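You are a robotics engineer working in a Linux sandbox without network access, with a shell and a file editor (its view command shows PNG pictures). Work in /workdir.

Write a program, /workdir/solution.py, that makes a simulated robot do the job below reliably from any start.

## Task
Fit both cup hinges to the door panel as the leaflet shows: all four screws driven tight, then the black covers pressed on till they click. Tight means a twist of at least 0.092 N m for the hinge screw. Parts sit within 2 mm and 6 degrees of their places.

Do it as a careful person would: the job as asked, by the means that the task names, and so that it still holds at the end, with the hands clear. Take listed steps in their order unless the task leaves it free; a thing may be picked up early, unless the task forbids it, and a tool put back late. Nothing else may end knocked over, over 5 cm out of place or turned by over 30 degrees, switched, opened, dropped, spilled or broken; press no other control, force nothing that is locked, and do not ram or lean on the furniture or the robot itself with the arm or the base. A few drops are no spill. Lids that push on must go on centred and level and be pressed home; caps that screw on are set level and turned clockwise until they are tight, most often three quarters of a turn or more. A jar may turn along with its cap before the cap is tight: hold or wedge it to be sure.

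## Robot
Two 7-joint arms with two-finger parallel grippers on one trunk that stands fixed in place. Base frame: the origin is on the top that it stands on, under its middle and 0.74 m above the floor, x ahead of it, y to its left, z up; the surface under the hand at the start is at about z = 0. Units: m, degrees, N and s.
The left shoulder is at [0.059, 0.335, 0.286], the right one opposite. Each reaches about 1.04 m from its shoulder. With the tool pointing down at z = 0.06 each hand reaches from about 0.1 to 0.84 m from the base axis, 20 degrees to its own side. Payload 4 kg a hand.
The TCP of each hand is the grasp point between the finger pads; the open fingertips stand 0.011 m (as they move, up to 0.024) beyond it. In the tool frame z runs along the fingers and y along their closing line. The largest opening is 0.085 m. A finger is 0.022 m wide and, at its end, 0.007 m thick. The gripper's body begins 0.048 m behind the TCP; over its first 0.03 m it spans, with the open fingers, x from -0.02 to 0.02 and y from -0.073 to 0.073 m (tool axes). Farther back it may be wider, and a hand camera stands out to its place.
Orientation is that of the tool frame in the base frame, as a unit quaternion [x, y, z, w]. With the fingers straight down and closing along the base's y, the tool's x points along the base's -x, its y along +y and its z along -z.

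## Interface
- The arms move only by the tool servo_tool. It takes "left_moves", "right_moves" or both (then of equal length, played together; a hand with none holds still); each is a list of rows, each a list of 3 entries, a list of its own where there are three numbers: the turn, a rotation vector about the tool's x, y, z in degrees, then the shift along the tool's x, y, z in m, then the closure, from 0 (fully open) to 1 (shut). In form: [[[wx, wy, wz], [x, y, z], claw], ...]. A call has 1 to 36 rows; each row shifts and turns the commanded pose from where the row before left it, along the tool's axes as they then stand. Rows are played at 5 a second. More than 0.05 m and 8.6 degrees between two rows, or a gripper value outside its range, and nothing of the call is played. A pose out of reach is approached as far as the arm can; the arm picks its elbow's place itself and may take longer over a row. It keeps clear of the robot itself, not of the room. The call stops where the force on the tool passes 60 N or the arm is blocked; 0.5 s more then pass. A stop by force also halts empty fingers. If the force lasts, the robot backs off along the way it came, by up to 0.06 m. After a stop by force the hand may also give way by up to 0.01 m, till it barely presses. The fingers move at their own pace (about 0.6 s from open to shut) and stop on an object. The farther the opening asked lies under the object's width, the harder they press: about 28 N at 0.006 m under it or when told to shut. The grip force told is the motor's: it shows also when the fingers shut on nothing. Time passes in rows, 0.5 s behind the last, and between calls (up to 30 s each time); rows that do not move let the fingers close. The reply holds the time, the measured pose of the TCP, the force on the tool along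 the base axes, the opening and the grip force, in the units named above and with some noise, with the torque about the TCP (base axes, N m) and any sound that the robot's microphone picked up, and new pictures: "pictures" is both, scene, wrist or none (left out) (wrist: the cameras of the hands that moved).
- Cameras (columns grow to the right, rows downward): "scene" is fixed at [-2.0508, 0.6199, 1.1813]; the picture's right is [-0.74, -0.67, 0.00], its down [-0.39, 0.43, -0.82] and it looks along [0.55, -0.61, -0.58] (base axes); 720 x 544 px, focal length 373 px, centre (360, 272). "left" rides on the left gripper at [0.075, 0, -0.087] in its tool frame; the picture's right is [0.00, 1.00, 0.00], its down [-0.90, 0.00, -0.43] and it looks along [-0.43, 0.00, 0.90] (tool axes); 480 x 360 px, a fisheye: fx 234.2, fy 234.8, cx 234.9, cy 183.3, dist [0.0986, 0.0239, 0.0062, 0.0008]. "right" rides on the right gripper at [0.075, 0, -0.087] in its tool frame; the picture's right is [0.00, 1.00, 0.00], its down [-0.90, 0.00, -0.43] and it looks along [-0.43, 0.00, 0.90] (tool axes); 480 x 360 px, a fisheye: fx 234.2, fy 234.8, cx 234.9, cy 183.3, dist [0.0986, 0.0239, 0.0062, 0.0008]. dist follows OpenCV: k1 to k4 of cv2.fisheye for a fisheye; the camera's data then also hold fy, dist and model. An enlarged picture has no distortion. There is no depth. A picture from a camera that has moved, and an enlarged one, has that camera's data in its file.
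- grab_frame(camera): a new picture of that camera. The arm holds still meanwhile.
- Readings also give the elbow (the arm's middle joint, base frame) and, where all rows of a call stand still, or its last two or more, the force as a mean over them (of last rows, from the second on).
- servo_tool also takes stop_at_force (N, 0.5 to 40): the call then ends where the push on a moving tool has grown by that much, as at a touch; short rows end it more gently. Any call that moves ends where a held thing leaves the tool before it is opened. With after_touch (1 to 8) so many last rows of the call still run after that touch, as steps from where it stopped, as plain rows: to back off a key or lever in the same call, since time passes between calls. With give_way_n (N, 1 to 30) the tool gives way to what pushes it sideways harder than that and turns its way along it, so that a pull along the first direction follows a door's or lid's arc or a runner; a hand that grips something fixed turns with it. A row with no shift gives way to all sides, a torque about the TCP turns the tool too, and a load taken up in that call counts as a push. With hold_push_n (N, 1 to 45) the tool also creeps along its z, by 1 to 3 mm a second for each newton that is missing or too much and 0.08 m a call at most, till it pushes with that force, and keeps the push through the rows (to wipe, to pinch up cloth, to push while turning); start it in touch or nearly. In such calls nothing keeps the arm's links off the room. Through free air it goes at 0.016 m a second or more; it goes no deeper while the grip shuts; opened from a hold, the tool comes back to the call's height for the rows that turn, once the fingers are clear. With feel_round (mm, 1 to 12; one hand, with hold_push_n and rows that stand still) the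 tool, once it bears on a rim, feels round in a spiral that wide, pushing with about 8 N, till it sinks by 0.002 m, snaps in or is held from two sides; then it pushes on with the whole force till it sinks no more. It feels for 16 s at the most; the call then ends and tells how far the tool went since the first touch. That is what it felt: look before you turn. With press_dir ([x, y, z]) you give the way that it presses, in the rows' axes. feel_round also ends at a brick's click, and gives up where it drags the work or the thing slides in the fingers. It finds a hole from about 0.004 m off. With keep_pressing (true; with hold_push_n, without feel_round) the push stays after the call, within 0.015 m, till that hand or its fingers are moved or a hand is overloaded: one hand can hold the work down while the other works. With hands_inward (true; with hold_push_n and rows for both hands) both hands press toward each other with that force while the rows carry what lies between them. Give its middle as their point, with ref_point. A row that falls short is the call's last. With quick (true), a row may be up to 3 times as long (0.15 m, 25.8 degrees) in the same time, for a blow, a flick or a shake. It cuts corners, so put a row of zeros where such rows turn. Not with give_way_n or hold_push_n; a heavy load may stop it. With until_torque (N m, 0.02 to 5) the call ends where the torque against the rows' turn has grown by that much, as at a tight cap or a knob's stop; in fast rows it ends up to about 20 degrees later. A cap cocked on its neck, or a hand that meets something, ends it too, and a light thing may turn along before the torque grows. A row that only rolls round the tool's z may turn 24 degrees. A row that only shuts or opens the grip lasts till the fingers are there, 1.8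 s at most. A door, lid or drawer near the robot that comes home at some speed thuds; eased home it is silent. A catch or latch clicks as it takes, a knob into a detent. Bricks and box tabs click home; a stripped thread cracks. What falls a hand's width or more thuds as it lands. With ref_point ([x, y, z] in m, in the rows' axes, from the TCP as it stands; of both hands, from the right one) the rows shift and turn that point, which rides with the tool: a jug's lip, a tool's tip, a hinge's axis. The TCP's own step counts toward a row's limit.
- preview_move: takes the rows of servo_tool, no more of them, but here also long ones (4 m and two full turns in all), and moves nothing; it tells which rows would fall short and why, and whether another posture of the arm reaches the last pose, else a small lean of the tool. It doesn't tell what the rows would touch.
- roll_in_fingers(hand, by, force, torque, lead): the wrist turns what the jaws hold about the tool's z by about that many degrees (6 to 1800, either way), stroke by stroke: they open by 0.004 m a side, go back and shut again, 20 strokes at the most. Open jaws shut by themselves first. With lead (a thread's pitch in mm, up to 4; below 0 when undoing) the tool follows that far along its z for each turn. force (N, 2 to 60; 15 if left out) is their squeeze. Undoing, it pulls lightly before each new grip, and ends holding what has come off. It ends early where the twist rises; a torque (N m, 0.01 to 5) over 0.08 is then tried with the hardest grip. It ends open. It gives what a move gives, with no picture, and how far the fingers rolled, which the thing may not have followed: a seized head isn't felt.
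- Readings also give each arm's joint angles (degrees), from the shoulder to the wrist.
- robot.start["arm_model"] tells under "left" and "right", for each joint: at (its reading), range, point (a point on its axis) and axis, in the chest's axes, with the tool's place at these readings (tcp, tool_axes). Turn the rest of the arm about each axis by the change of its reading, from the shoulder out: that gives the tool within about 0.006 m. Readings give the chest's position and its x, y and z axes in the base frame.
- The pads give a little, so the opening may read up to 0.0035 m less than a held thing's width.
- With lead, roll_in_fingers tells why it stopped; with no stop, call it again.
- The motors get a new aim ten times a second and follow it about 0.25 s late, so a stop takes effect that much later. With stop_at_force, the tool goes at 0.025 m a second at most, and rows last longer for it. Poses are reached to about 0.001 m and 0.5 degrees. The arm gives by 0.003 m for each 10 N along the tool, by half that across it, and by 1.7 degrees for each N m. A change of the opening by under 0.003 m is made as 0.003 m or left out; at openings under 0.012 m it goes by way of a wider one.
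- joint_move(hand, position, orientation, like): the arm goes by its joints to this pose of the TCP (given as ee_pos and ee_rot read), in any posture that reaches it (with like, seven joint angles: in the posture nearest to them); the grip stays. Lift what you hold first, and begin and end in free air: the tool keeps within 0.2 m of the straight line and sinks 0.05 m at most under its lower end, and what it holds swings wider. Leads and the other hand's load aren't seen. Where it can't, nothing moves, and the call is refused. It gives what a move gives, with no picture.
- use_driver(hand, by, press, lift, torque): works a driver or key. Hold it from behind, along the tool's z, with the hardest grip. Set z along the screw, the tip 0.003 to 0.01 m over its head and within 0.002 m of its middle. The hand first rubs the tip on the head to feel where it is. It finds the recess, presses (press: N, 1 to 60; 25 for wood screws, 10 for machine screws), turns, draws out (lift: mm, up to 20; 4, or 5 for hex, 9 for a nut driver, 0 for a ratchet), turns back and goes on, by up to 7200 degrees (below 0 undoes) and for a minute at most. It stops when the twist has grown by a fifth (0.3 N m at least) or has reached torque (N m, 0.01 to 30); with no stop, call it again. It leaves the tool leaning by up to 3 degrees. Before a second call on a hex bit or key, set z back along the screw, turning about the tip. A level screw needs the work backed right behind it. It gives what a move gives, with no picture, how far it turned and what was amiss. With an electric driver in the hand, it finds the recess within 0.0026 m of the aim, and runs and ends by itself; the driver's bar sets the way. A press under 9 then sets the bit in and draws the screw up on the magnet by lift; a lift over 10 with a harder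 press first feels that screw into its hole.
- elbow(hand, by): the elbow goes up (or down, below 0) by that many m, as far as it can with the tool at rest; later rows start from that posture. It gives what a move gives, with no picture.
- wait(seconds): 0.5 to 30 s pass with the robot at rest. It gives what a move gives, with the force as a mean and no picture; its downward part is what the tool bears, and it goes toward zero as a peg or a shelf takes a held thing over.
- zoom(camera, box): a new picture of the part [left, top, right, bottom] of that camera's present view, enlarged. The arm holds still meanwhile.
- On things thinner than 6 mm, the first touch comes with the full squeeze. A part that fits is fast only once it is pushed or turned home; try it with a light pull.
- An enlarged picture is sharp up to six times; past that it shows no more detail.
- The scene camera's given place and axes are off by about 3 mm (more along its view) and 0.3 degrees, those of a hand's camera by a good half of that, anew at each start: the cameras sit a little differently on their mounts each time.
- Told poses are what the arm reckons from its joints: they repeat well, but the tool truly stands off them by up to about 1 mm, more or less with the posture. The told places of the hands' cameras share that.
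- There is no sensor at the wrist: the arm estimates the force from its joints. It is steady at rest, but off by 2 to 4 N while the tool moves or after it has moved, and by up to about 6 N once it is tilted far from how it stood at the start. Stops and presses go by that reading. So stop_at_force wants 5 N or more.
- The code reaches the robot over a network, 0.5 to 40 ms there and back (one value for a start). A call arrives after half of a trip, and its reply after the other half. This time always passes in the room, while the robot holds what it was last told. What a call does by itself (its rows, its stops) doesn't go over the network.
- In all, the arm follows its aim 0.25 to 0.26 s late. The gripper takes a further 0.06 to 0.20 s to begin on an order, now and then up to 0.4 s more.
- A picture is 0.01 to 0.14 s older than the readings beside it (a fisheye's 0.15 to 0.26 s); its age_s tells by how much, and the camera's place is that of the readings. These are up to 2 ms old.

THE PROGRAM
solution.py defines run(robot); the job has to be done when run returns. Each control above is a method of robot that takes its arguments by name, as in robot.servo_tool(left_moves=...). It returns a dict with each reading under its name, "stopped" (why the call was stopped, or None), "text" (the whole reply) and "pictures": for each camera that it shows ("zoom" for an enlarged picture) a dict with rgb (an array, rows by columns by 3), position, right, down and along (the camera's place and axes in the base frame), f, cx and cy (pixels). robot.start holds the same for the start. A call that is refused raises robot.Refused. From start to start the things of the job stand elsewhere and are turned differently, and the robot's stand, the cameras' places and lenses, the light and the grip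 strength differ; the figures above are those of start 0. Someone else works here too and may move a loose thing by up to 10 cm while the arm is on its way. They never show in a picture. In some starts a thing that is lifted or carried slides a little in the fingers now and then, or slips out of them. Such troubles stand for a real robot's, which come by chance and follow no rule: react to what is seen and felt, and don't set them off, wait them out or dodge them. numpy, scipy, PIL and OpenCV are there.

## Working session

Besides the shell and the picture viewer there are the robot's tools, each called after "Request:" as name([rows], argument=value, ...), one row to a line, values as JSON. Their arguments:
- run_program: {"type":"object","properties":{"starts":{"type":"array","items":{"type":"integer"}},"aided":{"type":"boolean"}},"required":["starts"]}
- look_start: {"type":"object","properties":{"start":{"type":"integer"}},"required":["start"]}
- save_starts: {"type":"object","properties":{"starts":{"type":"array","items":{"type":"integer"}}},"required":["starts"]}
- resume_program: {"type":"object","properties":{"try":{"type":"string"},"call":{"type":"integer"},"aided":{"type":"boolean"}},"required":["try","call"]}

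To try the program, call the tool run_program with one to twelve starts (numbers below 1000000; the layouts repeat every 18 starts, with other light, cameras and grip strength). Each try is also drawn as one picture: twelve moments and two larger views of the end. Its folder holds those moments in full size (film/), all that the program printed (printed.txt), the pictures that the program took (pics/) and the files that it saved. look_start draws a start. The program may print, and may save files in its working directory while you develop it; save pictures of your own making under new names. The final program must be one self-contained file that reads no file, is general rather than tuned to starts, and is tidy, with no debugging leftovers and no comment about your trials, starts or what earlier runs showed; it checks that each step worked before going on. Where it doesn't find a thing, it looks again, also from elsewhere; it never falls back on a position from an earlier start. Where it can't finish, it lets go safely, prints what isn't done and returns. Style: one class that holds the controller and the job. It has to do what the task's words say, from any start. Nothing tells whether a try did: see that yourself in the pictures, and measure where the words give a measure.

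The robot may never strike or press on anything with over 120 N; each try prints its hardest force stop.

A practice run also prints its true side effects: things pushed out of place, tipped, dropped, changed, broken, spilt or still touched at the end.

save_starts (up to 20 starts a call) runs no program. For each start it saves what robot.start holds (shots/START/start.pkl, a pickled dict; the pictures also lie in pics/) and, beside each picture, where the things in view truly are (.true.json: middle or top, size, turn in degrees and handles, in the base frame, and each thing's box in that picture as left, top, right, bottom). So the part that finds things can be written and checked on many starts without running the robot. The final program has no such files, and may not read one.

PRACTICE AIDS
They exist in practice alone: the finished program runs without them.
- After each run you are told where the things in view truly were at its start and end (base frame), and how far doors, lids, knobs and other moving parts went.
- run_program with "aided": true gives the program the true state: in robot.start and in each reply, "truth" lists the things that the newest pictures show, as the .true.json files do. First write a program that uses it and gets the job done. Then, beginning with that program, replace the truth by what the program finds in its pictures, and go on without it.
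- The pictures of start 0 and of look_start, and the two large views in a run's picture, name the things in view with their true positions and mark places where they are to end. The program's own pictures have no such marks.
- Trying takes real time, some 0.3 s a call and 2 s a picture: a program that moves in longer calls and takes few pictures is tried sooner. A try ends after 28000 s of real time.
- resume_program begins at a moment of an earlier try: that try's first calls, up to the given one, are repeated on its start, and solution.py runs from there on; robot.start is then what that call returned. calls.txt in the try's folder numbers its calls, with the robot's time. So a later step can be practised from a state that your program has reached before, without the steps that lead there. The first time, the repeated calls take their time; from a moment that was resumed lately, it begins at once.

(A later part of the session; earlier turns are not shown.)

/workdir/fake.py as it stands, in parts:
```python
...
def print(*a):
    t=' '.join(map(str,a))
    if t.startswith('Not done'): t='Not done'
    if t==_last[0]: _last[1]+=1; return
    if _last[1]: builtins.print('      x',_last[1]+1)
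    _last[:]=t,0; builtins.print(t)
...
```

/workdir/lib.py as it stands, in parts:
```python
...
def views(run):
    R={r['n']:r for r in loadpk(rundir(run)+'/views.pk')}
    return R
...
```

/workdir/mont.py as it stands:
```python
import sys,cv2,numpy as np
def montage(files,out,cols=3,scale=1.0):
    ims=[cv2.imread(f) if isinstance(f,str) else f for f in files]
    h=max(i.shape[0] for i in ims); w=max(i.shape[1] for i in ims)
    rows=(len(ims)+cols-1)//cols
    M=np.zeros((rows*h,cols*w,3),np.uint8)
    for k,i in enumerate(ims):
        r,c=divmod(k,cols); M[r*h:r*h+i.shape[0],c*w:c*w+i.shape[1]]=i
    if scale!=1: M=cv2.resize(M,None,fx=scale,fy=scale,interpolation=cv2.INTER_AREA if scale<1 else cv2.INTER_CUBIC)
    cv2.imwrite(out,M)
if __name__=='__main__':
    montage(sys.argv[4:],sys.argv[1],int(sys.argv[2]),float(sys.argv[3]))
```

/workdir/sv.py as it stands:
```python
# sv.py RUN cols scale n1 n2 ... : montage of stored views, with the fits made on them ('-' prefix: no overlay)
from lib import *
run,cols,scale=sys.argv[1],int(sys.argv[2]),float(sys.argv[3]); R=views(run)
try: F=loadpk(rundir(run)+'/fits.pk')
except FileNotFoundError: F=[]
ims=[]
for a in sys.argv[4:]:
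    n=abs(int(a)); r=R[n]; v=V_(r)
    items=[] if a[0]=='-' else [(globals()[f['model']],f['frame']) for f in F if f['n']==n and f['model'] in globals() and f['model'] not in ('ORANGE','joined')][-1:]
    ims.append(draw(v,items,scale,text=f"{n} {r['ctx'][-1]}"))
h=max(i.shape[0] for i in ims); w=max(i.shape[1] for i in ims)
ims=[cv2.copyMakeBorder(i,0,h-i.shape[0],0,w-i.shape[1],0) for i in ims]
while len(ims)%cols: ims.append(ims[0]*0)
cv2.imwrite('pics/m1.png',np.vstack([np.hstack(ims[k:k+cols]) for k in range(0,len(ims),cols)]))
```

Request:
run_program(starts=[172,173,174,175,176,177,178,179,180,181,182,183], aided=true)

```text
start 172: the program ran to its end; ended at 1280 s after 724 calls; force stops 0; side effects: none; picture: runs/050_start172/film.png
truly, at the start (base frame, m): laminated door panel middle [0.386, 0.063, 0.009], turned -84.0 degrees; cup hinge middle [0.4, -0.194, 0.038], turned -17.0 degrees; cup hinge middle [0.556, -0.211, 0.038], turned 119.0 degrees; hinge screw middle [0.293, -0.193, 0.003], turned -23.0 degrees; hinge screw middle [0.129, 0.133, 0.003], turned -103.0 degrees; hinge screw middle [0.203, -0.168, 0.003], turned 28.0 degrees; hinge screw middle [0.15, -0.045, 0.003], turned 135.0 degrees; hinge cover middle [0.218, -0.055, 0.005], turned -157.0 degrees; hinge cover middle [0.278, -0.18, 0.005], turned -113.0 degrees; electric cross screwdriver middle [0.43, 0.282, 0.159], turned 0.0 degrees; plywood drawer bottom middle [0.472, -0.37, 0.084], turned -90.0 degrees; way bar (green end pushed in: it drives in; red: o middle [0.43, 0.277, 0.108], slid to 0.005 (shut -0.005, open 0.005); door hinges leaflet middle [0.622, 0.091, 0.133], turned -88.0 degrees; long divider middle [0.439, -0.37, 0.032], turned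 -90.0 degrees; long divider middle [0.403, -0.37, 0.032], turned -90.0 degrees; electric cross screwdriver shaft middle [0.43, 0.283, 0.055], turned to -0.0 degrees (shut 0.0, open 360.0)
truly, at the end (base frame, m): laminated door panel middle [0.383, 0.063, 0.009], turned -83.0 degrees; cup hinge middle [0.47, -0.013, 0.044], turned -84.0 degrees; cup hinge middle [0.45, 0.156, 0.044], turned -84.0 degrees; hinge screw middle [0.438, 0.177, 0.015], turned -45.0 degrees; hinge screw middle [0.443, 0.133, 0.015], turned 167.0 degrees; hinge cover middle [0.461, -0.014, 0.023], turned 96.0 degrees; hinge cover middle [0.441, 0.155, 0.023], turned -84.0 degrees; oak drawer front middle [0.239, -0.615, 0.031], turned -90.0 degrees; left drawer side middle [0.381, -0.78, 0.031], turned -92.0 degrees; short divider middle [0.295, -0.37, 0.032], turned -90.0 degrees; short divider middle [0.331, -0.37, 0.032], turned -90.0 degrees; short divider middle [0.367, -0.37, 0.032], turned -90.0 degrees; plywood drawer bottom middle [0.472, -0.37, 0.084], turned -90.0 degrees; electric cross screwdriver middle [0.431, 0.282, 0.159], turned 0.0 degrees; long divider middle [0.403, -0.37, 0.032], turned -90.0 degrees; cross screwdriver middle [0.35, 0.363, 0.015], turned 0.0 degrees
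truly, parts that move: way bar (green end pushed in: it drives in; red: o slides from -5 (shut) to 5 (open) mm: 5 at the start, 5 to 5 on the way, 5 at the end; electric cross screwdriver shaft turns from 0 (shut) to 360 (open) degrees: -0 at the start, -7558.6 to -0 on the way, -7558.6 at the end
Trying to set the right screw of the right hinge: the screw slipped out of the fingers.
Trying to set the left screw of the right hinge: the fingers did not get hold of the screw.
Trying to set the left screw of the right hinge: the fingers did not get hold of the screw.
solution.py:603: UserWarning: Gimbal lock detected. Setting third angle to zero since it is not possible to uniquely determine all angles.
  fits = {side: best_fit(all_round(side, *match(side, ground @ side.rest, view, 0.017), view) for ground in grounds)
Trying to set the left screw of the left hinge: the cover slipped out of the fingers.
Trying to set the left screw of the left hinge: the screw slipped out of the fingers.
sim 1279.5 real 1639 calls [724, 144]

start 173: the program ran to its end; ended at 993 s after 593 calls; force stops 0; side effects: none; picture: runs/050_start173/film.png
truly, at the start (base frame, m): laminated door panel middle [0.348, 0.057, 0.009], turned -83.0 degrees; cup hinge middle [0.287, -0.184, 0.038], turned -146.0 degrees; cup hinge middle [0.467, -0.23, 0.038], turned -9.0 degrees; hinge screw middle [0.181, -0.205, 0.003], turned 165.0 degrees; hinge screw middle [0.167, -0.094, 0.003], turned 110.0 degrees; hinge screw middle [0.098, 0.051, 0.004], turned -8.0 degrees; hinge screw middle [0.396, -0.145, 0.003], turned -161.0 degrees; hinge cover middle [0.2, -0.079, 0.005], turned -92.0 degrees; hinge cover middle [0.119, -0.074, 0.005], turned -23.0 degrees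; plywood drawer bottom middle [0.472, -0.37, 0.084], turned -90.0 degrees; door hinges leaflet middle [0.607, 0.153, 0.133], turned -88.0 degrees; long divider middle [0.403, -0.37, 0.032], turned -90.0 degrees; long divider middle [0.439, -0.37, 0.032], turned -90.0 degrees; short divider middle [0.367, -0.37, 0.032], turned -90.0 degrees; electric cross screwdriver middle [0.43, 0.282, 0.159], turned 0.0 degrees; short divider middle [0.331, -0.37, 0.032], turned -90.0 degrees
truly, at the end (base frame, m): laminated door panel middle [0.347, 0.055, 0.009], turned -83.0 degrees; cup hinge middle [0.414, 0.149, 0.044], turned -84.0 degrees; cup hinge middle [0.434, -0.02, 0.044], turned -83.0 degrees; hinge screw middle [0.407, 0.125, 0.015], turned 42.0 degrees; hinge screw middle [0.402, 0.17, 0.015], turned 137.0 degrees; hinge cover middle [0.425, -0.021, 0.023], turned -83.0 degrees; hinge cover middle [0.405, 0.148, 0.023], turned 96.0 degrees; oak drawer front middle [0.239, -0.615, 0.031], turned -90.0 degrees; left drawer side middle [0.381, -0.78, 0.031], turned -92.0 degrees; short divider middle [0.295, -0.37, 0.032], turned -90.0 degrees; short divider middle [0.331, -0.37, 0.032], turned -90.0 degrees; short divider middle [0.367, -0.37, 0.032], turned -90.0 degrees; plywood drawer bottom middle [0.472, -0.37, 0.084], turned -90.0 degrees; electric cross screwdriver middle [0.432, 0.283, 0.159], turned 0.0 degrees; long divider middle [0.403, -0.37, 0.032], turned -90.0 degrees; cross screwdriver middle [0.35, 0.363, 0.015], turned 0.0 degrees
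truly, parts that move: way bar (green end pushed in: it drives in; red: o slides from -5 (shut) to 5 (open) mm: 5 at the start, 5 to 5 on the way, 5 at the end; electric cross screwdriver shaft turns from 0 (shut) to 360 (open) degrees: -0 at the start, -7556.5 to -0 on the way, -7556.5 at the end
solution.py:603: UserWarning: Gimbal lock detected. Setting third angle to zero since it is not possible to uniquely determine all angles.
  fits = {side: best_fit(all_round(side, *match(side, ground @ side.rest, view, 0.017), view) for ground in grounds)
sim 992.9 real 1373 calls [593, 118]

start 174: the program ran to its end; ended at 1326 s after 764 calls; force stops 0; side effects: none; picture: runs/050_start174/film.png
truly, at the start (base frame, m): laminated door panel middle [0.344, 0.069, 0.009], turned -91.0 degrees; cup hinge middle [0.478, -0.229, 0.038], turned 0.0 degrees; cup hinge middle [0.316, -0.223, 0.038], turned 77.0 degrees; hinge screw middle [0.282, -0.132, 0.004], turned 156.0 degrees; hinge screw middle [0.096, 0.116, 0.003], turned 41.0 degrees; hinge screw middle [0.232, -0.233, 0.003], turned 47.0 degrees; hinge screw middle [0.162, -0.123, 0.003], turned -87.0 degrees; hinge cover middle [0.213, -0.162, 0.005], turned 88.0 degrees; hinge cover middle [0.409, -0.159, 0.005], turned 148.0 degrees; plywood drawer bottom middle [0.472, -0.37, 0.084], turned -90.0 degrees; electric cross screwdriver middle [0.43, 0.282, 0.159], turned 0.0 degrees; long divider middle [0.439, -0.37, 0.032], turned -90.0 degrees; way bar (green end pushed in: it drives in; red: o middle [0.43, 0.277, 0.108], slid to 0.005 (shut -0.005, open 0.005); door hinges leaflet middle [0.613, 0.068, 0.133], turned -86.0 degrees; long divider middle [0.403, -0.37, 0.032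], turned -90.0 degrees; short divider middle [0.367, -0.37, 0.032], turned -90.0 degrees
truly, at the end (base frame, m): laminated door panel middle [0.344, 0.069, 0.009], turned -91.0 degrees; cup hinge middle [0.419, -0.018, 0.044], turned -92.0 degrees; cup hinge middle [0.423, 0.152, 0.044], turned -91.0 degrees; hinge screw middle [0.413, 0.129, 0.015], turned 141.0 degrees; hinge screw middle [0.414, 0.174, 0.015], turned 4.0 degrees; hinge cover middle [0.41, -0.018, 0.023], turned 88.0 degrees; hinge cover middle [0.414, 0.152, 0.023], turned -91.0 degrees; oak drawer front middle [0.239, -0.615, 0.031], turned -90.0 degrees; left drawer side middle [0.381, -0.78, 0.031], turned -92.0 degrees; short divider middle [0.295, -0.37, 0.032], turned -90.0 degrees; short divider middle [0.331, -0.37, 0.032], turned -90.0 degrees; short divider middle [0.367, -0.37, 0.032], turned -90.0 degrees; electric cross screwdriver middle [0.431, 0.284, 0.159], turned 1.0 degrees; plywood drawer bottom middle [0.472, -0.37, 0.084], turned -90.0 degrees; long divider middle [0.403, -0.37, 0.032], turned -90.0 degrees; divider rack middle [0.385, -0.37, 0.013], turned -90.0 degrees
truly, parts that move: way bar (green end pushed in: it drives in; red: o slides from -5 (shut) to 5 (open) mm: 5 at the start, 5 to 5 on the way, 5 at the end; electric cross screwdriver shaft turns from 0 (shut) to 360 (open) degrees: -0 at the start, -7754.6 to -0 on the way, -7754.6 at the end
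Trying to fit the right hinge: the hinge slipped out of the fingers.
Trying to set the left screw of the left hinge: the screw slipped out of the fingers.
Trying to set the left screw of the left hinge: no way to take the screw was found.
solution.py:603: UserWarning: Gimbal lock detected. Setting third angle to zero since it is not possible to uniquely determine all angles.
  fits = {side: best_fit(all_round(side, *match(side, ground @ side.rest, view, 0.017), view) for ground in grounds)
Trying to press the cover on the left hinge: the cover slipped out of the fingers.
Trying to press the cover on the left hinge: the cover did not sit well in the fingers.
solution.py:1381: UserWarning: Gimbal lock detected. Setting third angle to zero since it is not possible to uniquely determine all angles.
  frame, score = self.match_screw(middle, view) if model is SCREW else match_askew(model, frame, view)
Trying to press the cover on the left hinge: the cover did not go in.
sim 1326.2 real 1758 calls [764, 160]

start 175: the program ran to its end; ended at 1059 s after 619 calls; force stops 0; side effects: none; picture: runs/050_start175/film.png
truly, at the start (base frame, m): laminated door panel middle [0.371, 0.142, 0.009], turned -94.0 degrees; cup hinge middle [0.189, 0.039, 0.038], turned 120.0 degrees; cup hinge middle [0.57, -0.125, 0.038], turned -34.0 degrees; hinge screw middle [0.196, -0.03, 0.003], turned 111.0 degrees; hinge screw middle [0.124, 0.057, 0.014], turned -91.0 degrees; hinge screw middle [0.216, -0.092, 0.003], turned 155.0 degrees; hinge screw middle [0.139, 0.177, 0.003], turned 175.0 degrees; hinge cover middle [0.121, 0.04, 0.005], turned -109.0 degrees; hinge cover middle [0.241, -0.167, 0.005], turned 19.0 degrees; electric cross screwdriver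 middle [0.43, 0.382, 0.159], turned 0.0 degrees; way bar (green end pushed in: it drives in; red: o middle [0.43, 0.377, 0.108], slid to 0.005 (shut -0.005, open 0.005); electric cross screwdriver shaft middle [0.43, 0.383, 0.055], turned to -0.0 degrees (shut 0.0, open 360.0); tool block middle [0.43, 0.383, 0.035], turned 0.0 degrees; door hinges leaflet middle [0.608, 0.187, 0.133], turned -86.0 degrees; plywood drawer bottom middle [0.472, -0.27, 0.084], turned -90.0 degrees; long divider middle [0.439, -0.27, 0.032], turned -90.0 degrees
truly, at the end (base frame, m): laminated door panel middle [0.372, 0.141, 0.009], turned -94.0 degrees; cup hinge middle [0.443, 0.05, 0.044], turned -94.0 degrees; cup hinge middle [0.456, 0.22, 0.044], turned -94.0 degrees; hinge screw middle [0.448, 0.243, 0.015], turned 154.0 degrees; hinge screw middle [0.444, 0.198, 0.015], turned -177.0 degrees; hinge cover middle [0.446, 0.221, 0.023], turned -94.0 degrees; hinge cover middle [0.434, 0.051, 0.023], turned -94.0 degrees; oak drawer front middle [0.239, -0.515, 0.031], turned -90.0 degrees; left drawer side middle [0.381, -0.68, 0.031], turned -92.0 degrees; electric cross screwdriver middle [0.432, 0.384, 0.159], turned 0.0 degrees; cross screwdriver middle [0.35, 0.463, 0.015], turned 0.0 degrees; tool block middle [0.43, 0.383, 0.035], turned 0.0 degrees
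truly, parts that move: way bar (green end pushed in: it drives in; red: o slides from -5 (shut) to 5 (open) mm: 5 at the start, 5 to 5 on the way, 5 at the end; electric cross screwdriver shaft turns from 0 (shut) to 360 (open) degrees: -0 at the start, -7636.4 to -0 on the way, -7636.3 at the end
Trying to set the right screw of the right hinge: the screw did not go in.
Trying to put the driver back: the driver did not go in.
solution.py:603: UserWarning: Gimbal lock detected. Setting third angle to zero since it is not possible to uniquely determine all angles.
  fits = {side: best_fit(all_round(side, *match(side, ground @ side.rest, view, 0.017), view) for ground in grounds)
sim 1058.7 real 1452 calls [619, 124]

start 176: the program ran to its end; ended at 1019 s after 616 calls; force stops 0; side effects: none; picture: runs/050_start176/film.png
truly, at the start (base frame, m): laminated door panel middle [0.359, 0.072, 0.009], turned -87.0 degrees; cup hinge middle [0.242, -0.222, 0.038], turned -76.0 degrees; cup hinge middle [0.565, -0.221, 0.038], turned -43.0 degrees; hinge screw middle [0.128, -0.064, 0.003], turned 142.0 degrees; hinge screw middle [0.138, 0.05, 0.003], turned 154.0 degrees; hinge screw middle [0.182, -0.051, 0.003], turned -169.0 degrees; hinge screw middle [0.216, 0.146, 0.004], turned -12.0 degrees; hinge cover middle [0.255, -0.115, 0.005], turned 5.0 degrees; hinge cover middle [0.386, -0.171, 0.005], turned -175.0 degrees; electric cross screwdriver middle [0.43, 0.282, 0.159], turned 0.0 degrees; way bar (green end pushed in: it drives in; red: o middle [0.43, 0.277, 0.108], slid to 0.005 (shut -0.005, open 0.005); plywood drawer bottom middle [0.472, -0.37, 0.084], turned -90.0 degrees; electric cross screwdriver shaft middle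 [0.43, 0.283, 0.055], turned to -0.0 degrees (shut 0.0, open 360.0); door hinges leaflet middle [0.6, 0.122, 0.133], turned -89.0 degrees; long divider middle [0.439, -0.37, 0.032], turned -90.0 degrees; tool block middle [0.43, 0.283, 0.035], turned 0.0 degrees
truly, at the end (base frame, m): laminated door panel middle [0.358, 0.073, 0.009], turned -87.0 degrees; cup hinge middle [0.44, -0.008, 0.044], turned -88.0 degrees; cup hinge middle [0.431, 0.161, 0.044], turned -87.0 degrees; hinge screw middle [0.431, -0.031, 0.015], turned 136.0 degrees; hinge screw middle [0.429, 0.014, 0.015], turned 131.0 degrees; hinge screw middle [0.423, 0.139, 0.015], turned 134.0 degrees; hinge screw middle [0.421, 0.183, 0.015], turned 133.0 degrees; hinge cover middle [0.431, -0.009, 0.023], turned -88.0 degrees; hinge cover middle [0.422, 0.161, 0.023], turned 93.0 degrees; oak drawer front middle [0.239, -0.615, 0.031], turned -90.0 degrees; left drawer side middle [0.381, -0.78, 0.031], turned -92.0 degrees; short divider middle [0.295, -0.37, 0.032], turned -90.0 degrees; short divider middle [0.331, -0.37, 0.032], turned -90.0 degrees; short divider middle [0.367, -0.37, 0.032], turned -90.0 degrees; plywood drawer bottom middle [0.472, -0.37, 0.084], turned -90.0 degrees; electric cross screwdriver middle [0.432, 0.283, 0.159], turned 0.0 degrees
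truly, parts that move: way bar (green end pushed in: it drives in; red: o slides from -5 (shut) to 5 (open) mm: 5 at the start, 5 to 5 on the way, 5 at the end; electric cross screwdriver shaft turns from 0 (shut) to 360 (open) degrees: -0 at the start, -7557.9 to -0 on the way, -7557.9 at the end
solution.py:603: UserWarning: Gimbal lock detected. Setting third angle to zero since it is not possible to uniquely determine all angles.
  fits = {side: best_fit(all_round(side, *match(side, ground @ side.rest, view, 0.017), view) for ground in grounds)
sim 1018.6 real 1409 calls [616, 126]

start 177: the program ran to its end; ended at 1131 s after 645 calls; force stops 0; side effects: none; picture: runs/050_start177/film.png
truly, at the start (base frame, m): laminated door panel middle [0.335, 0.107, 0.009], turned -86.0 degrees; cup hinge middle [0.505, -0.15, 0.038], turned 161.0 degrees; cup hinge middle [0.24, -0.099, 0.038], turned 1.0 degrees; hinge screw middle [0.19, 0.337, 0.003], turned -23.0 degrees; hinge screw middle [0.187, -0.116, 0.003], turned 95.0 degrees; hinge screw middle [0.115, -0.079, 0.003], turned 162.0 degrees; hinge screw middle [0.113, -0.112, 0.003], turned 68.0 degrees; hinge cover middle [0.073, 0.068, 0.005], turned -107.0 degrees; hinge cover middle [0.141, -0.018, 0.005], turned -1.0 degrees; electric cross screwdriver middle [0.38, 0.332, 0.159], turned 0.0 degrees; plywood drawer bottom middle [0.422, -0.32, 0.084], turned -90.0 degrees; way bar (green end pushed in: it drives in; red: o middle [0.38, 0.327, 0.108], slid to 0.005 (shut -0.005, open 0.005); door hinges leaflet middle [0.576, 0.11, 0.133], turned -89.0 degrees; long divider middle [0.389, -0.32, 0.032], turned -90.0 degrees; long divider middle [0.353, -0.32, 0.032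], turned -90.0 degrees; electric cross screwdriver shaft middle [0.38, 0.333, 0.055], turned to -0.0 degrees (shut 0.0, open 360.0)
truly, at the end (base frame, m): laminated door panel middle [0.333, 0.107, 0.009], turned -86.0 degrees; cup hinge middle [0.404, 0.197, 0.044], turned -86.0 degrees; cup hinge middle [0.416, 0.027, 0.044], turned -86.0 degrees; hinge screw middle [0.396, 0.174, 0.015], turned 133.0 degrees; hinge screw middle [0.393, 0.219, 0.015], turned 164.0 degrees; hinge cover middle [0.395, 0.196, 0.023], turned -87.0 degrees; hinge cover middle [0.407, 0.027, 0.023], turned -86.0 degrees; oak drawer front middle [0.189, -0.565, 0.031], turned -90.0 degrees; left drawer side middle [0.331, -0.73, 0.031], turned -92.0 degrees; electric cross screwdriver middle [0.38, 0.332, 0.159], turned 0.0 degrees; cross screwdriver middle [0.3, 0.413, 0.015], turned 0.0 degrees; dovetailed drawer leaflet middle [0.589, -0.64, 0.133], turned -90.0 degrees; plywood drawer bottom middle [0.422, -0.32, 0.084], turned -90.0 degrees; short divider middle [0.281, -0.32, 0.032], turned -90.0 degrees; short divider middle [0.245, -0.32, 0.032], turned -90.0 degrees; tool block middle [0.378, 0.333, 0.035], turned 0.0 degrees
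truly, parts that move: way bar (green end pushed in: it drives in; red: o slides from -5 (shut) to 5 (open) mm: 5 at the start, 5 to 5 on the way, 5 at the end; electric cross screwdriver shaft turns from 0 (shut) to 360 (open) degrees: -0 at the start, -7562.7 to -0 on the way, -7562.7 at the end
Trying to put the driver back: the driver did not go in.
solution.py:603: UserWarning: Gimbal lock detected. Setting third angle to zero since it is not possible to uniquely determine all angles.
  fits = {side: best_fit(all_round(side, *match(side, ground @ side.rest, view, 0.017), view) for ground in grounds)
sim 1131.4 real 1544 calls [645, 126]

start 178: the program ran to its end; ended at 1053 s after 628 calls; force stops 0; side effects: none; picture: runs/050_start178/film.png
truly, at the start (base frame, m): laminated door panel middle [0.363, 0.071, 0.009], turned -88.0 degrees; cup hinge middle [0.166, -0.131, 0.038], turned -156.0 degrees; cup hinge middle [0.445, -0.14, 0.038], turned -95.0 degrees; hinge screw middle [0.143, 0.235, 0.003], turned 94.0 degrees; hinge screw middle [0.138, 0.133, 0.004], turned 68.0 degrees; hinge screw middle [0.293, -0.133, 0.004], turned 47.0 degrees; hinge screw middle [0.323, -0.244, 0.004], turned -87.0 degrees; hinge cover middle [0.354, -0.174, 0.005], turned -88.0 degrees; hinge cover middle [0.07, 0.1, 0.005], turned -93.0 degrees; electric cross screwdriver middle [0.43, 0.282, 0.159], turned 0.0 degrees; way bar (green end pushed in: it drives in; red: o middle [0.43, 0.277, 0.108], slid to 0.005 (shut -0.005, open 0.005); door hinges leaflet middle [0.629, 0.065, 0.133], turned -90.0 degrees; electric cross screwdriver shaft middle [0.43, 0.283, 0.055], turned to -0.0 degrees (shut 0.0, open 360.0); tool block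 middle [0.43, 0.283, 0.035], turned 0.0 degrees; plywood drawer bottom middle [0.472, -0.37, 0.084], turned -90.0 degrees; long divider middle [0.403, -0.37, 0.032], turned -90.0 degrees
truly, at the end (base frame, m): laminated door panel middle [0.362, 0.071, 0.009], turned -89.0 degrees; cup hinge middle [0.437, 0.158, 0.044], turned -88.0 degrees; cup hinge middle [0.441, -0.012, 0.044], turned -88.0 degrees; hinge screw middle [0.427, 0.18, 0.015], turned 130.0 degrees; hinge screw middle [0.428, 0.135, 0.015], turned 145.0 degrees; hinge cover middle [0.432, -0.012, 0.023], turned -88.0 degrees; hinge cover middle [0.428, 0.158, 0.023], turned -88.0 degrees; oak drawer front middle [0.239, -0.615, 0.031], turned -90.0 degrees; left drawer side middle [0.381, -0.78, 0.031], turned -92.0 degrees; short divider middle [0.295, -0.37, 0.032], turned -90.0 degrees; short divider middle [0.331, -0.37, 0.032], turned -90.0 degrees; short divider middle [0.367, -0.37, 0.032], turned -90.0 degrees; plywood drawer bottom middle [0.472, -0.37, 0.084], turned -90.0 degrees; long divider middle [0.403, -0.37, 0.032], turned -90.0 degrees; cross screwdriver middle [0.35, 0.363, 0.015], turned 0.0 degrees; divider rack middle [0.385, -0.37, 0.013], turned -90.0 degrees
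truly, parts that move: way bar (green end pushed in: it drives in; red: o slides from -5 (shut) to 5 (open) mm: 5 at the start, 5 to 5 on the way, 5 at the end; electric cross screwdriver shaft turns from 0 (shut) to 360 (open) degrees: -0 at the start, -7559 to -0 on the way, -7559 at the end
solution.py:603: UserWarning: Gimbal lock detected. Setting third angle to zero since it is not possible to uniquely determine all angles.
  fits = {side: best_fit(all_round(side, *match(side, ground @ side.rest, view, 0.017), view) for ground in grounds)
sim 1052.7 real 1468 calls [628, 120]

start 179: the program ran to its end; ended at 1003 s after 594 calls; force stops 0; side effects: none; picture: runs/050_start179/film.png
truly, at the start (base frame, m): laminated door panel middle [0.355, 0.065, 0.009], turned -90.0 degrees; cup hinge middle [0.344, -0.209, 0.038], turned -94.0 degrees; cup hinge middle [0.409, -0.146, 0.038], turned 61.0 degrees; hinge screw middle [0.218, -0.084, 0.003], turned -170.0 degrees; hinge screw middle [0.232, 0.191, 0.003], turned -26.0 degrees; hinge screw middle [0.171, -0.096, 0.003], turned 145.0 degrees; hinge cover middle [0.289, -0.15, 0.005], turned -1.0 degrees; hinge cover middle [0.096, -0.109, 0.005], turned -109.0 degrees; electric cross screwdriver middle [0.43, 0.282, 0.159], turned 0.0 degrees; door hinges leaflet middle [0.606, 0.122, 0.133], turned -91.0 degrees; way bar (green end pushed in: it drives in; red: o middle [0.43, 0.277, 0.108], slid to 0.005 (shut -0.005, open 0.005); plywood drawer bottom middle [0.472, -0.37, 0.084], turned -90.0 degrees; long divider middle [0.439, -0.37, 0.032], turned -90.0 degrees; tool block middle [0.43, 0.283, 0.035], turned 0.0 degrees; long divider middle [0.403, -0.37, 0.032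], turned -90.0 degrees; short divider middle [0.367, -0.37, 0.032], turned -90.0 degrees
truly, at the end (base frame, m): laminated door panel middle [0.353, 0.064, 0.009], turned -90.0 degrees; cup hinge middle [0.431, 0.149, 0.044], turned -90.0 degrees; cup hinge middle [0.43, -0.021, 0.044], turned -91.0 degrees; hinge screw middle [0.421, 0.171, 0.015], turned 158.0 degrees; hinge screw middle [0.421, 0.126, 0.015], turned 160.0 degrees; hinge cover middle [0.421, -0.021, 0.023], turned -90.0 degrees; hinge cover middle [0.422, 0.149, 0.023], turned -90.0 degrees; oak drawer front middle [0.239, -0.615, 0.031], turned -90.0 degrees; left drawer side middle [0.381, -0.78, 0.031], turned -92.0 degrees; short divider middle [0.295, -0.37, 0.032], turned -90.0 degrees; short divider middle [0.331, -0.37, 0.032], turned -90.0 degrees; short divider middle [0.367, -0.37, 0.032], turned -90.0 degrees; plywood drawer bottom middle [0.472, -0.37, 0.084], turned -90.0 degrees; electric cross screwdriver middle [0.431, 0.283, 0.159], turned 0.0 degrees; long divider middle [0.403, -0.37, 0.032], turned -90.0 degrees; cross screwdriver middle [0.35, 0.363, 0.015], turned 0.0 degrees
truly, parts that move: way bar (green end pushed in: it drives in; red: o slides from -5 (shut) to 5 (open) mm: 5 at the start, 5 to 5 on the way, 5 at the end; electric cross screwdriver shaft turns from 0 (shut) to 360 (open) degrees: -0 at the start, -7926.8 to -0 on the way, -7926.8 at the end
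solution.py:603: UserWarning: Gimbal lock detected. Setting third angle to zero since it is not possible to uniquely determine all angles.
  fits = {side: best_fit(all_round(side, *match(side, ground @ side.rest, view, 0.017), view) for ground in grounds)
sim 1002.8 real 1439 calls [594, 126]

start 180: the program ran to its end; ended at 1014 s after 598 calls; force stops 0; side effects: none; picture: runs/050_start180/film.png
truly, at the start (base frame, m): laminated door panel middle [0.305, 0.115, 0.009], turned -90.0 degrees; cup hinge middle [0.303, -0.138, 0.038], turned 154.0 degrees; cup hinge middle [0.408, -0.087, 0.038], turned -86.0 degrees; hinge screw middle [0.079, 0.067, 0.004], turned -77.0 degrees; hinge screw middle [0.193, -0.195, 0.004], turned 51.0 degrees; hinge screw middle [0.107, -0.022, 0.003], turned 76.0 degrees; hinge screw middle [0.091, 0.038, 0.003], turned 84.0 degrees; hinge cover middle [0.098, -0.13, 0.005], turned 176.0 degrees; hinge cover middle [0.49, -0.203, 0.005], turned 146.0 degrees; plywood drawer bottom middle [0.422, -0.32, 0.084], turned -90.0 degrees; door hinges leaflet middle [0.556, 0.133, 0.133], turned -92.0 degrees; electric cross screwdriver middle [0.38, 0.332, 0.159], turned 0.0 degrees; way bar (green end pushed in: it drives in; red: o middle [0.38, 0.327, 0.108], slid to 0.005 (shut -0.005, open 0.005); long divider middle [0.389, -0.32, 0.032], turned -90.0 degrees; long divider middle [0.353, -0.32, 0.032], turned -90.0 degrees; tool block middle [0.38, 0.333, 0.035], turned 0.0 degrees
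truly, at the end (base frame, m): laminated door panel middle [0.305, 0.115, 0.009], turned -91.0 degrees; cup hinge middle [0.383, 0.199, 0.044], turned -91.0 degrees; cup hinge middle [0.381, 0.029, 0.044], turned -91.0 degrees; hinge screw middle [0.374, 0.221, 0.015], turned 128.0 degrees; hinge screw middle [0.373, 0.176, 0.015], turned 159.0 degrees; hinge cover middle [0.372, 0.029, 0.023], turned 89.0 degrees; hinge cover middle [0.374, 0.199, 0.023], turned -91.0 degrees; oak drawer front middle [0.189, -0.565, 0.031], turned -90.0 degrees; left drawer side middle [0.331, -0.73, 0.031], turned -92.0 degrees; electric cross screwdriver middle [0.38, 0.333, 0.159], turned 0.0 degrees; cross screwdriver middle [0.3, 0.413, 0.015], turned 0.0 degrees; way bar (green end pushed in: it drives in; red: o middle [0.379, 0.328, 0.108], slid to 0.005 (shut -0.005, open 0.005); dovetailed drawer leaflet middle [0.589, -0.64, 0.133], turned -90.0 degrees; plywood drawer bottom middle [0.422, -0.32, 0.084], turned -90.0 degrees; short divider middle [0.281, -0.32, 0.032], turned -90.0 degrees; short divider middle [0.245, -0.32, 0.032], turned -90.0 degrees
truly, parts that move: way bar (green end pushed in: it drives in; red: o slides from -5 (shut) to 5 (open) mm: 5 at the start, 5 to 5 on the way, 5 at the end; electric cross screwdriver shaft turns from 0 (shut) to 360 (open) degrees: -0 at the start, -7717.4 to -0 on the way, -7717.4 at the end
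solution.py:603: UserWarning: Gimbal lock detected. Setting third angle to zero since it is not possible to uniquely determine all angles.
  fits = {side: best_fit(all_round(side, *match(side, ground @ side.rest, view, 0.017), view) for ground in grounds)
sim 1013.6 real 1404 calls [598, 121]

start 181: the program ran to its end; ended at 1097 s after 628 calls; force stops 0; side effects: none; picture: runs/050_start181/film.png
truly, at the start (base frame, m): laminated door panel middle [0.401, 0.049, 0.009], turned -91.0 degrees; cup hinge middle [0.108, 0.019, 0.038], turned -170.0 degrees; cup hinge middle [0.194, -0.11, 0.038], turned -120.0 degrees; hinge screw middle [0.171, 0.201, 0.004], turned -62.0 degrees; hinge screw middle [0.289, -0.13, 0.003], turned 123.0 degrees; hinge screw middle [0.268, 0.178, 0.003], turned -166.0 degrees; hinge screw middle [0.248, -0.134, 0.003], turned -145.0 degrees; hinge cover middle [0.375, -0.2, 0.005], turned 109.0 degrees; hinge cover middle [0.425, -0.199, 0.005], turned 88.0 degrees; plywood drawer bottom middle [0.472, -0.37, 0.084], turned -90.0 degrees; electric cross screwdriver middle [0.43, 0.282, 0.159], turned 0.0 degrees; long divider middle [0.439, -0.37, 0.032], turned -90.0 degrees; long divider middle [0.403, -0.37, 0.032], turned -90.0 degrees; short divider middle [0.367, -0.37, 0.032], turned -90.0 degrees; short divider middle [0.331, -0.37, 0.032], turned -90.0 degrees; door hinges leaflet middle [0.616, 0.047, 0.133], turned -90.0 degrees
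truly, at the end (base frame, m): laminated door panel middle [0.4, 0.049, 0.009], turned -91.0 degrees; cup hinge middle [0.479, 0.132, 0.044], turned -92.0 degrees; cup hinge middle [0.475, -0.038, 0.044], turned -92.0 degrees; hinge screw middle [0.47, 0.155, 0.015], turned 158.0 degrees; hinge screw middle [0.469, 0.11, 0.015], turned 128.0 degrees; hinge cover middle [0.47, 0.133, 0.023], turned 88.0 degrees; hinge cover middle [0.466, -0.037, 0.023], turned 88.0 degrees; oak drawer front middle [0.239, -0.615, 0.031], turned -90.0 degrees; left drawer side middle [0.381, -0.78, 0.031], turned -92.0 degrees; short divider middle [0.295, -0.37, 0.032], turned -90.0 degrees; short divider middle [0.331, -0.37, 0.032], turned -90.0 degrees; short divider middle [0.367, -0.37, 0.032], turned -90.0 degrees; plywood drawer bottom middle [0.472, -0.37, 0.084], turned -90.0 degrees; electric cross screwdriver middle [0.432, 0.284, 0.159], turned 0.0 degrees; long divider middle [0.403, -0.37, 0.032], turned -90.0 degrees; cross screwdriver middle [0.35, 0.363, 0.015], turned 0.0 degrees
truly, parts that move: way bar (green end pushed in: it drives in; red: o slides from -5 (shut) to 5 (open) mm: 5 at the start, 5 to 5 on the way, 5 at the end; electric cross screwdriver shaft turns from 0 (shut) to 360 (open) degrees: -0 at the start, -7438 to -0 on the way, -7437.9 at the end
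solution.py:603: UserWarning: Gimbal lock detected. Setting third angle to zero since it is not possible to uniquely determine all angles.
  fits = {side: best_fit(all_round(side, *match(side, ground @ side.rest, view, 0.017), view) for ground in grounds)
sim 1096.7 real 1499 calls [628, 121]

start 182: the program ran to its end; ended at 1226 s after 689 calls; force stops 0; side effects: none; picture: runs/050_start182/film.png
truly, at the start (base frame, m): laminated door panel middle [0.349, 0.068, 0.009], turned -89.0 degrees; cup hinge middle [0.419, -0.21, 0.038], turned -72.0 degrees; cup hinge middle [0.49, -0.057, 0.038], turned -88.0 degrees; hinge screw middle [0.122, -0.051, 0.003], turned 157.0 degrees; hinge screw middle [0.1, -0.017, 0.003], turned -173.0 degrees; hinge screw middle [0.143, -0.182, 0.003], turned -69.0 degrees; hinge screw middle [0.168, -0.076, 0.003], turned 155.0 degrees; hinge cover middle [0.273, -0.167, 0.005], turned 10.0 degrees; hinge cover middle [0.124, 0.087, 0.005], turned -120.0 degrees; electric cross screwdriver middle [0.43, 0.282, 0.159], turned 0.0 degrees; way bar (green end pushed in: it drives in; red: o middle [0.43, 0.277, 0.108], slid to 0.005 (shut -0.005, open 0.005); electric cross screwdriver shaft middle [0.43, 0.283, 0.055], turned to -0.0 degrees (shut 0.0, open 360.0); tool block middle [0.43, 0.283, 0.035], turned 0.0 degrees; door hinges leaflet middle [0.629, 0.065, 0.133], turned -90.0 degrees; plywood drawer bottom middle [0.472, -0.37, 0.084], turned -90.0 degrees; cross screwdriver middle [0.35, 0.363, 0.015], turned 0.0 degrees
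truly, at the end (base frame, m): laminated door panel middle [0.347, 0.067, 0.009], turned -89.0 degrees; cup hinge middle [0.426, -0.017, 0.044], turned -89.0 degrees; cup hinge middle [0.424, 0.153, 0.044], turned -89.0 degrees; hinge screw middle [0.414, 0.175, 0.015], turned 130.0 degrees; hinge screw middle [0.415, 0.13, 0.015], turned 160.0 degrees; hinge cover middle [0.416, -0.017, 0.023], turned -89.0 degrees; hinge cover middle [0.415, 0.153, 0.023], turned -90.0 degrees; oak drawer front middle [0.239, -0.615, 0.031], turned -90.0 degrees; left drawer side middle [0.381, -0.78, 0.031], turned -92.0 degrees; short divider middle [0.295, -0.37, 0.032], turned -90.0 degrees; short divider middle [0.331, -0.37, 0.032], turned -90.0 degrees; short divider middle [0.367, -0.37, 0.032], turned -90.0 degrees; electric cross screwdriver middle [0.431, 0.284, 0.159], turned 0.0 degrees; plywood drawer bottom middle [0.472, -0.37, 0.084], turned -90.0 degrees; long divider middle [0.403, -0.37, 0.032], turned -90.0 degrees; cross screwdriver middle [0.35, 0.363, 0.015], turned 0.0 degrees
truly, parts that move: way bar (green end pushed in: it drives in; red: o slides from -5 (shut) to 5 (open) mm: 5 at the start, 5 to 5 on the way, 5 at the end; electric cross screwdriver shaft turns from 0 (shut) to 360 (open) degrees: -0 at the start, -7557.5 to -0 on the way, -7557.5 at the end
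Trying to fit the left hinge: the hinge slipped out of the fingers.
Trying to set the right screw of the right hinge: the screw slipped out of the fingers.
solution.py:603: UserWarning: Gimbal lock detected. Setting third angle to zero since it is not possible to uniquely determine all angles.
  fits = {side: best_fit(all_round(side, *match(side, ground @ side.rest, view, 0.017), view) for ground in grounds)
sim 1226.0 real 1560 calls [689, 137]

start 183: the program ran to its end; ended at 1187 s after 677 calls; force stops 0; side effects: none; picture: runs/050_start183/film.png
truly, at the start (base frame, m): laminated door panel middle [0.391, 0.069, 0.009], turned -99.0 degrees; cup hinge middle [0.209, -0.101, 0.038], turned 69.0 degrees; cup hinge middle [0.531, -0.186, 0.038], turned -11.0 degrees; hinge screw middle [0.253, -0.166, 0.003], turned 67.0 degrees; hinge screw middle [0.14, 0.162, 0.003], turned 138.0 degrees; hinge screw middle [0.131, 0.045, 0.004], turned -82.0 degrees; hinge screw middle [0.295, 0.269, 0.004], turned 50.0 degrees; hinge cover middle [0.082, 0.077, 0.005], turned -77.0 degrees; hinge cover middle [0.201, -0.223, 0.005], turned -124.0 degrees; electric cross screwdriver middle [0.43, 0.282, 0.159], turned 0.0 degrees; way bar (green end pushed in: it drives in; red: o middle [0.43, 0.277, 0.108], slid to 0.005 (shut -0.005, open 0.005); electric cross screwdriver shaft middle [0.43, 0.283, 0.055], turned to -0.0 degrees (shut 0.0, open 360.0); tool block middle [0.43, 0.283, 0.035], turned 0.0 degrees; plywood drawer bottom middle [0.472, -0.37, 0.084], turned -90.0 degrees; long divider middle [0.439, -0.37, 0.032], turned -90.0 degrees; long divider middle [0.403, -0.37, 0.032], turned -90.0 degrees
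truly, at the end (base frame, m): laminated door panel middle [0.39, 0.069, 0.009], turned -99.0 degrees; cup hinge middle [0.452, -0.027, 0.044], turned -99.0 degrees; cup hinge middle [0.48, 0.14, 0.044], turned -99.0 degrees; hinge screw middle [0.467, 0.12, 0.015], turned -178.0 degrees; hinge screw middle [0.474, 0.164, 0.015], turned 120.0 degrees; hinge cover middle [0.471, 0.142, 0.023], turned -99.0 degrees; hinge cover middle [0.443, -0.026, 0.023], turned -99.0 degrees; oak drawer front middle [0.239, -0.615, 0.031], turned -90.0 degrees; left drawer side middle [0.381, -0.78, 0.031], turned -92.0 degrees; short divider middle [0.295, -0.37, 0.032], turned -90.0 degrees; short divider middle [0.331, -0.37, 0.032], turned -90.0 degrees; short divider middle [0.367, -0.37, 0.032], turned -90.0 degrees; plywood drawer bottom middle [0.472, -0.37, 0.084], turned -90.0 degrees; electric cross screwdriver middle [0.431, 0.285, 0.159], turned 0.0 degrees; long divider middle [0.403, -0.37, 0.032], turned -90.0 degrees; cross screwdriver middle [0.35, 0.363, 0.015], turned 0.0 degrees
truly, parts that move: way bar (green end pushed in: it drives in; red: o slides from -5 (shut) to 5 (open) mm: 5 at the start, 5 to 5 on the way, 5 at the end; electric cross screwdriver shaft turns from 0 (shut) to 360 (open) degrees: -0 at the start, -7469.4 to -0 on the way, -7469.4 at the end
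solution.py:603: UserWarning: Gimbal lock detected. Setting third angle to zero since it is not possible to uniquely determine all angles.
  fits = {side: best_fit(all_round(side, *match(side, ground @ side.rest, view, 0.017), view) for ground in grounds)
Trying to press the cover on the left hinge: the cover slipped out of the fingers.
sim 1186.7 real 1550 calls [677, 136]
```

```bash
cd /workdir; sed -i '3a import warnings; warnings.filterwarnings("ignore", "Gimbal")' dev/log.py; grep -h "side " runs/050_*/log.txt | awk '{print $4,$5,$6}' | sort | uniq -c; L=runs/050_start174/log.txt; n=$(grep -n "cover slipped" $L | head -1 | cut -d: -f1); tail -n +$n $L | grep -E "side |TROUBLE|set_down|shut to|FALSE|match_askew|hold |put_aside|heard: [a-z]|thing COVER|feel True" | cut -c1-175; python - <<'EOF'
from lib import *
R=views('050_start174')
for n,r in R.items():
    if r['ctx'][-1] in('locate','locate_load') and r['ctx'][0]=='fit_cover': print(n,r['ctx'][-1],[ (t['centre'],t['yaw'],t['tilt']) for t in r['truth'] if 'cover' in t['name']])
EOF
```

```text
     37 COVER -> COVER
      2 COVER -> COVER3
      1 COVER1 -> COVER1
      1 COVER3 -> COVER
      1 COVER3 -> COVER3
      1 put_aside l 
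1065.2 c613  !! TROUBLE in travel : the cover slipped out of the fingers
1072.9 c623      thing COVER (411.1 -18.3 18.1|-2.1 0.0 0.0) 1.0  fitted
1072.9 c623      thing COVER (383.5 -196.3 0.0|73.6 0.0 0.0) 0.29  
1080.8 c626     side COVER -> COVER3
1080.8 c626     fit v147 match_askew COVER3 (383.6 -196.2 10.5|-106.4 0.0 -180.0) 0.59 from (384.0 -196.3 10.5|-106.4 0.0 -180.0)
1080.8 c626  !! FALSE from take
1091.7 c629     side COVER3 -> COVER
1091.7 c629     fit v148 match_askew COVER (383.8 -195.0 0.0|73.5 0.0 0.0) 0.36 from (383.8 -195.0 0.0|73.6 0.0 0.0)
1091.7 c629  !! FALSE from take
1099.1 c633     side COVER -> COVER
1099.1 c633     fit v149 match_askew COVER (383.4 -195.3 0.0|73.4 0.0 0.0) 0.56 from (383.8 -195.0 0.0|73.5 0.0 0.0)
1108.5 c637     shut to 0.0659 (383.0 -195.7 19.1|73 -0)
1110.6 c638     hold True (-0.6 0.0 19.2|180.0 0.0 180.0) off (0.6 0.0 0.3|0.0 0.0 0.0) open 0.0659 grip 26.8
1117.2 c643     hold False (-6.9 -0.5 26.9|180.0 6.3 180.0) off (6.9 -0.5 -7.4|0.0 -6.3 -0.0) open 0.0659 grip 27.4
1117.2 c643  !! FALSE from locate_load
1117.2 c643  >> put_aside l
1117.2 c643  >>> set_down l
1134.4 c653  !! TROUBLE in fit_cover : the cover did not sit well in the fingers
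1137.6 c657     side COVER -> COVER3
1137.6 c657     fit v151 match_askew COVER3 (282.3 -20.5 28.6|-177.8 0.0 -180.0) 0.57 from (282.2 -20.6 28.6|-177.8 0.0 -180.0)
1137.6 c657  !! FALSE from take
1149.0 c660     side COVER3 -> COVER3
1149.0 c660     fit v152 match_askew COVER3 (282.4 -20.0 28.6|-177.8 0.0 -180.0) 0.51 from (282.5 -20.0 28.6|-178.1 0.0 -180.0)
1158.1 c664     shut to 0.0659 (293.7 -19.4 38.9|2 45)
1160.2 c665     hold True (0.7 0.0 15.3|0.0 -45.0 0.0) off (0.2 0.0 -0.8|0.0 0.0 0.0) open 0.0659 grip 27.1
1160.2 c665  >>> set_down l
1176.0 c674     feel True (328.2 54.7 41.4|60 -45) F [2.3, -1.6, 2.4] load (333.4 63.7 30.1|-4.9 89.6 -65.4)
1193.7 c680     side COVER1 -> COVER1
1193.7 c680     fit v153 match_askew COVER1 (333.2 63.6 29.4|60.6 90.0 0.0) 0.60 from (333.2 63.7 29.4|60.6 90.0 0.0)
1204.3 c684     shut to 0.0659 (343.1 81.9 41.2|-119 -35)
1206.4 c685     hold True (-10.1 -0.0 21.5|-0.0 -55.0 180.0) off (-0.1 0.0 -0.1|0.0 0.0 0.0) open 0.0659 grip 27.0
1206.4 c685  >>> set_down l
1226.4 c695     feel True (298.2 -13.4 38.9|30 55) F [-3.0, 1.6, 0.3] load (287.9 -19.3 18.3|-149.9 -0.1 -0.3)
1236.4 c702     side COVER -> COVER
1236.4 c702     fit v154 match_askew COVER (288.3 -19.5 18.1|-149.7 0.0 0.0) 0.60 from (288.0 -19.4 18.1|-150.0 0.0 0.0)
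1245.9 c706     shut to 0.0659 (288.1 -19.8 37.8|30 0)
1248.0 c707     hold True (-0.4 0.0 19.8|-0.0 0.0 180.0) off (-0.4 0.0 -0.3|0.0 0.0 0.0) open 0.0659 grip 26.5
1250.9 c710     hold True (-0.3 0.0 18.9|-0.0 0.3 -180.0) off (-0.3 -0.0 0.6|0.0 -0.3 0.0) open 0.0659 grip 26.9
1265.9 c722     feel True (415.2 151.5 41.9|-1 -1) F [2.7, 1.1, 0.6] load (415.7 151.5 23.0|179.2 0.3 0.1)
1267.6 c723  !! TROUBLE in insert : the cover did not go in
1272.2 c728     hold True (-0.4 -0.0 22.1|-0.0 0.8 -180.0) off (-0.4 0.0 -2.6|0.0 -0.8 0.0) open 0.0659 grip 26.9
1292.5 c744     feel True (413.9 151.2 41.9|-1 -0) F [0.9, 1.8, 3.4] load (414.5 151.2 19.8|179.3 -0.3 -0.2)
1304.7 c755     * servo_tool stop:  heard: snap turned None (413.9 152.0 40.3|-1 -1) F [-4.1, 0.4, 19.8] T [-0.43, 0.44, 0.1] open 0.0659
136 locate [([0.213, -0.162, 0.005], 88.0, 0), ([0.409, -0.159, 0.005], 148.0, 0)]
137 locate_load [([0.4, -0.019, 0.098], 89.0, 0), ([0.409, -0.159, 0.005], 148.0, 0)]
140 locate [([0.41, -0.019, 0.023], 88.0, 0), ([0.409, -0.159, 0.005], 148.0, 0)]
147 locate [([0.41, -0.019, 0.023], 88.0, 0), ([0.383, -0.196, 0.005], 163.0, 180)]
148 locate [([0.41, -0.019, 0.023], 88.0, 0), ([0.383, -0.196, 0.005], 163.0, 180)]
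149 locate [([0.41, -0.019, 0.023], 88.0, 0), ([0.383, -0.196, 0.005], 163.0, 180)]
150 locate_load [([0.41, -0.019, 0.023], 88.0, 0), ([0.403, 0.152, 0.1], 88.0, 180)]
151 locate [([0.41, -0.019, 0.023], 88.0, 0), ([0.282, -0.02, 0.023], 92.0, 180)]
152 locate [([0.41, -0.019, 0.023], 88.0, 0), ([0.282, -0.02, 0.023], 92.0, 180)]
153 locate [([0.41, -0.019, 0.023], 88.0, 0), ([0.336, 0.068, 0.029], 151.0, 90)]
154 locate [([0.41, -0.019, 0.023], 88.0, 0), ([0.288, -0.019, 0.023], -60.0, 0)]
155 locate_load [([0.41, -0.019, 0.023], 88.0, 0), ([0.405, 0.152, 0.099], -92.0, 0)]
158 locate_load [([0.41, -0.018, 0.023], 88.0, 0), ([0.403, 0.152, 0.095], -91.0, 0)]
```

```bash
cd /workdir; python sv.py 050_start174 3 1.0 -147 -148 -149 -150 -151 -152; grep -E "fit v(147|148|149|151|152) match " runs/050_start174/log.txt | awk '{print $4,$6,$7,$8,$9,$12}' | tr '\n' ';'
```

```text
v147 COVER (383.6 -195.0 0.0|73.7 0.49;v147 COVER (380.6 -197.0 6.0|73.5 0.43;v147 COVER1 (377.1 -202.0 11.3|73.6 0.20;v147 COVER1 (386.4 -195.4 17.3|73.6 0.21;v147 COVER2 (389.2 -184.4 11.3|73.6 0.32;v147 COVER2 (382.9 -186.4 17.3|73.6 0.27;v147 COVER3 (384.0 -196.3 10.5|-106.4 0.59;v147 COVER3 (381.9 -198.6 16.5|-106.4 0.33;v148 COVER (383.8 -195.0 0.0|73.6 0.36;v148 COVER (381.3 -193.3 6.0|73.6 0.31;v148 COVER1 (375.1 -211.7 11.3|73.3 0.34;v148 COVER1 (374.0 -210.2 17.3|73.3 0.32;v148 COVER2 (391.1 -187.9 11.3|73.6 0.20;v148 COVER2 (390.3 -187.2 17.3|73.6 0.19;v148 COVER3 (385.7 -194.5 10.5|-106.4 0.28;v148 COVER3 (379.9 -191.3 16.5|-106.5 0.18;v149 COVER (384.1 -195.6 0.0|73.4 0.52;v149 COVER (382.0 -197.8 6.0|73.4 0.40;v149 COVER1 (376.7 -202.3 11.3|73.6 0.18;v149 COVER1 (380.8 -205.4 17.3|73.6 0.20;v149 COVER2 (387.0 -184.0 11.3|73.4 0.30;v149 COVER2 (390.1 -188.7 17.3|73.4 0.25;v149 COVER3 (383.4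 -196.5 10.5|-106.5 0.54;v149 COVER3 (381.1 -198.6 16.5|-106.5 0.30;v151 COVER (281.4 -18.8 18.1|2.1 0.34;v151 COVER (270.3 -21.2 24.1|2.6 0.24;v151 COVER1 (275.4 -15.6 29.4|2.2 0.30;v151 COVER1 (274.3 -24.9 35.4|2.3 0.23;v151 COVER2 (286.6 -23.0 29.4|2.5 0.30;v151 COVER2 (283.1 -24.5 35.4|2.3 0.32;v151 COVER3 (282.2 -20.6 28.6|-177.8 0.56;v151 COVER3 (279.8 -19.1 34.6|-177.8 0.34;v152 COVER (281.2 -19.5 18.1|2.1 0.36;v152 COVER (282.0 -19.4 24.1|1.9 0.41;v152 COVER1 (283.3 -17.5 29.4|1.9 0.36;v152 COVER1 (283.9 -26.0 35.4|1.9 0.37;v152 COVER2 (273.1 -17.4 29.4|2.6 0.26;v152 COVER2 (274.3 -21.3 35.4|1.7 0.25;v152 COVER3 (282.5 -20.0 28.6|-178.1 0.46;v152 COVER3 (282.1 -21.5 34.6|-178.2 0.29;
```

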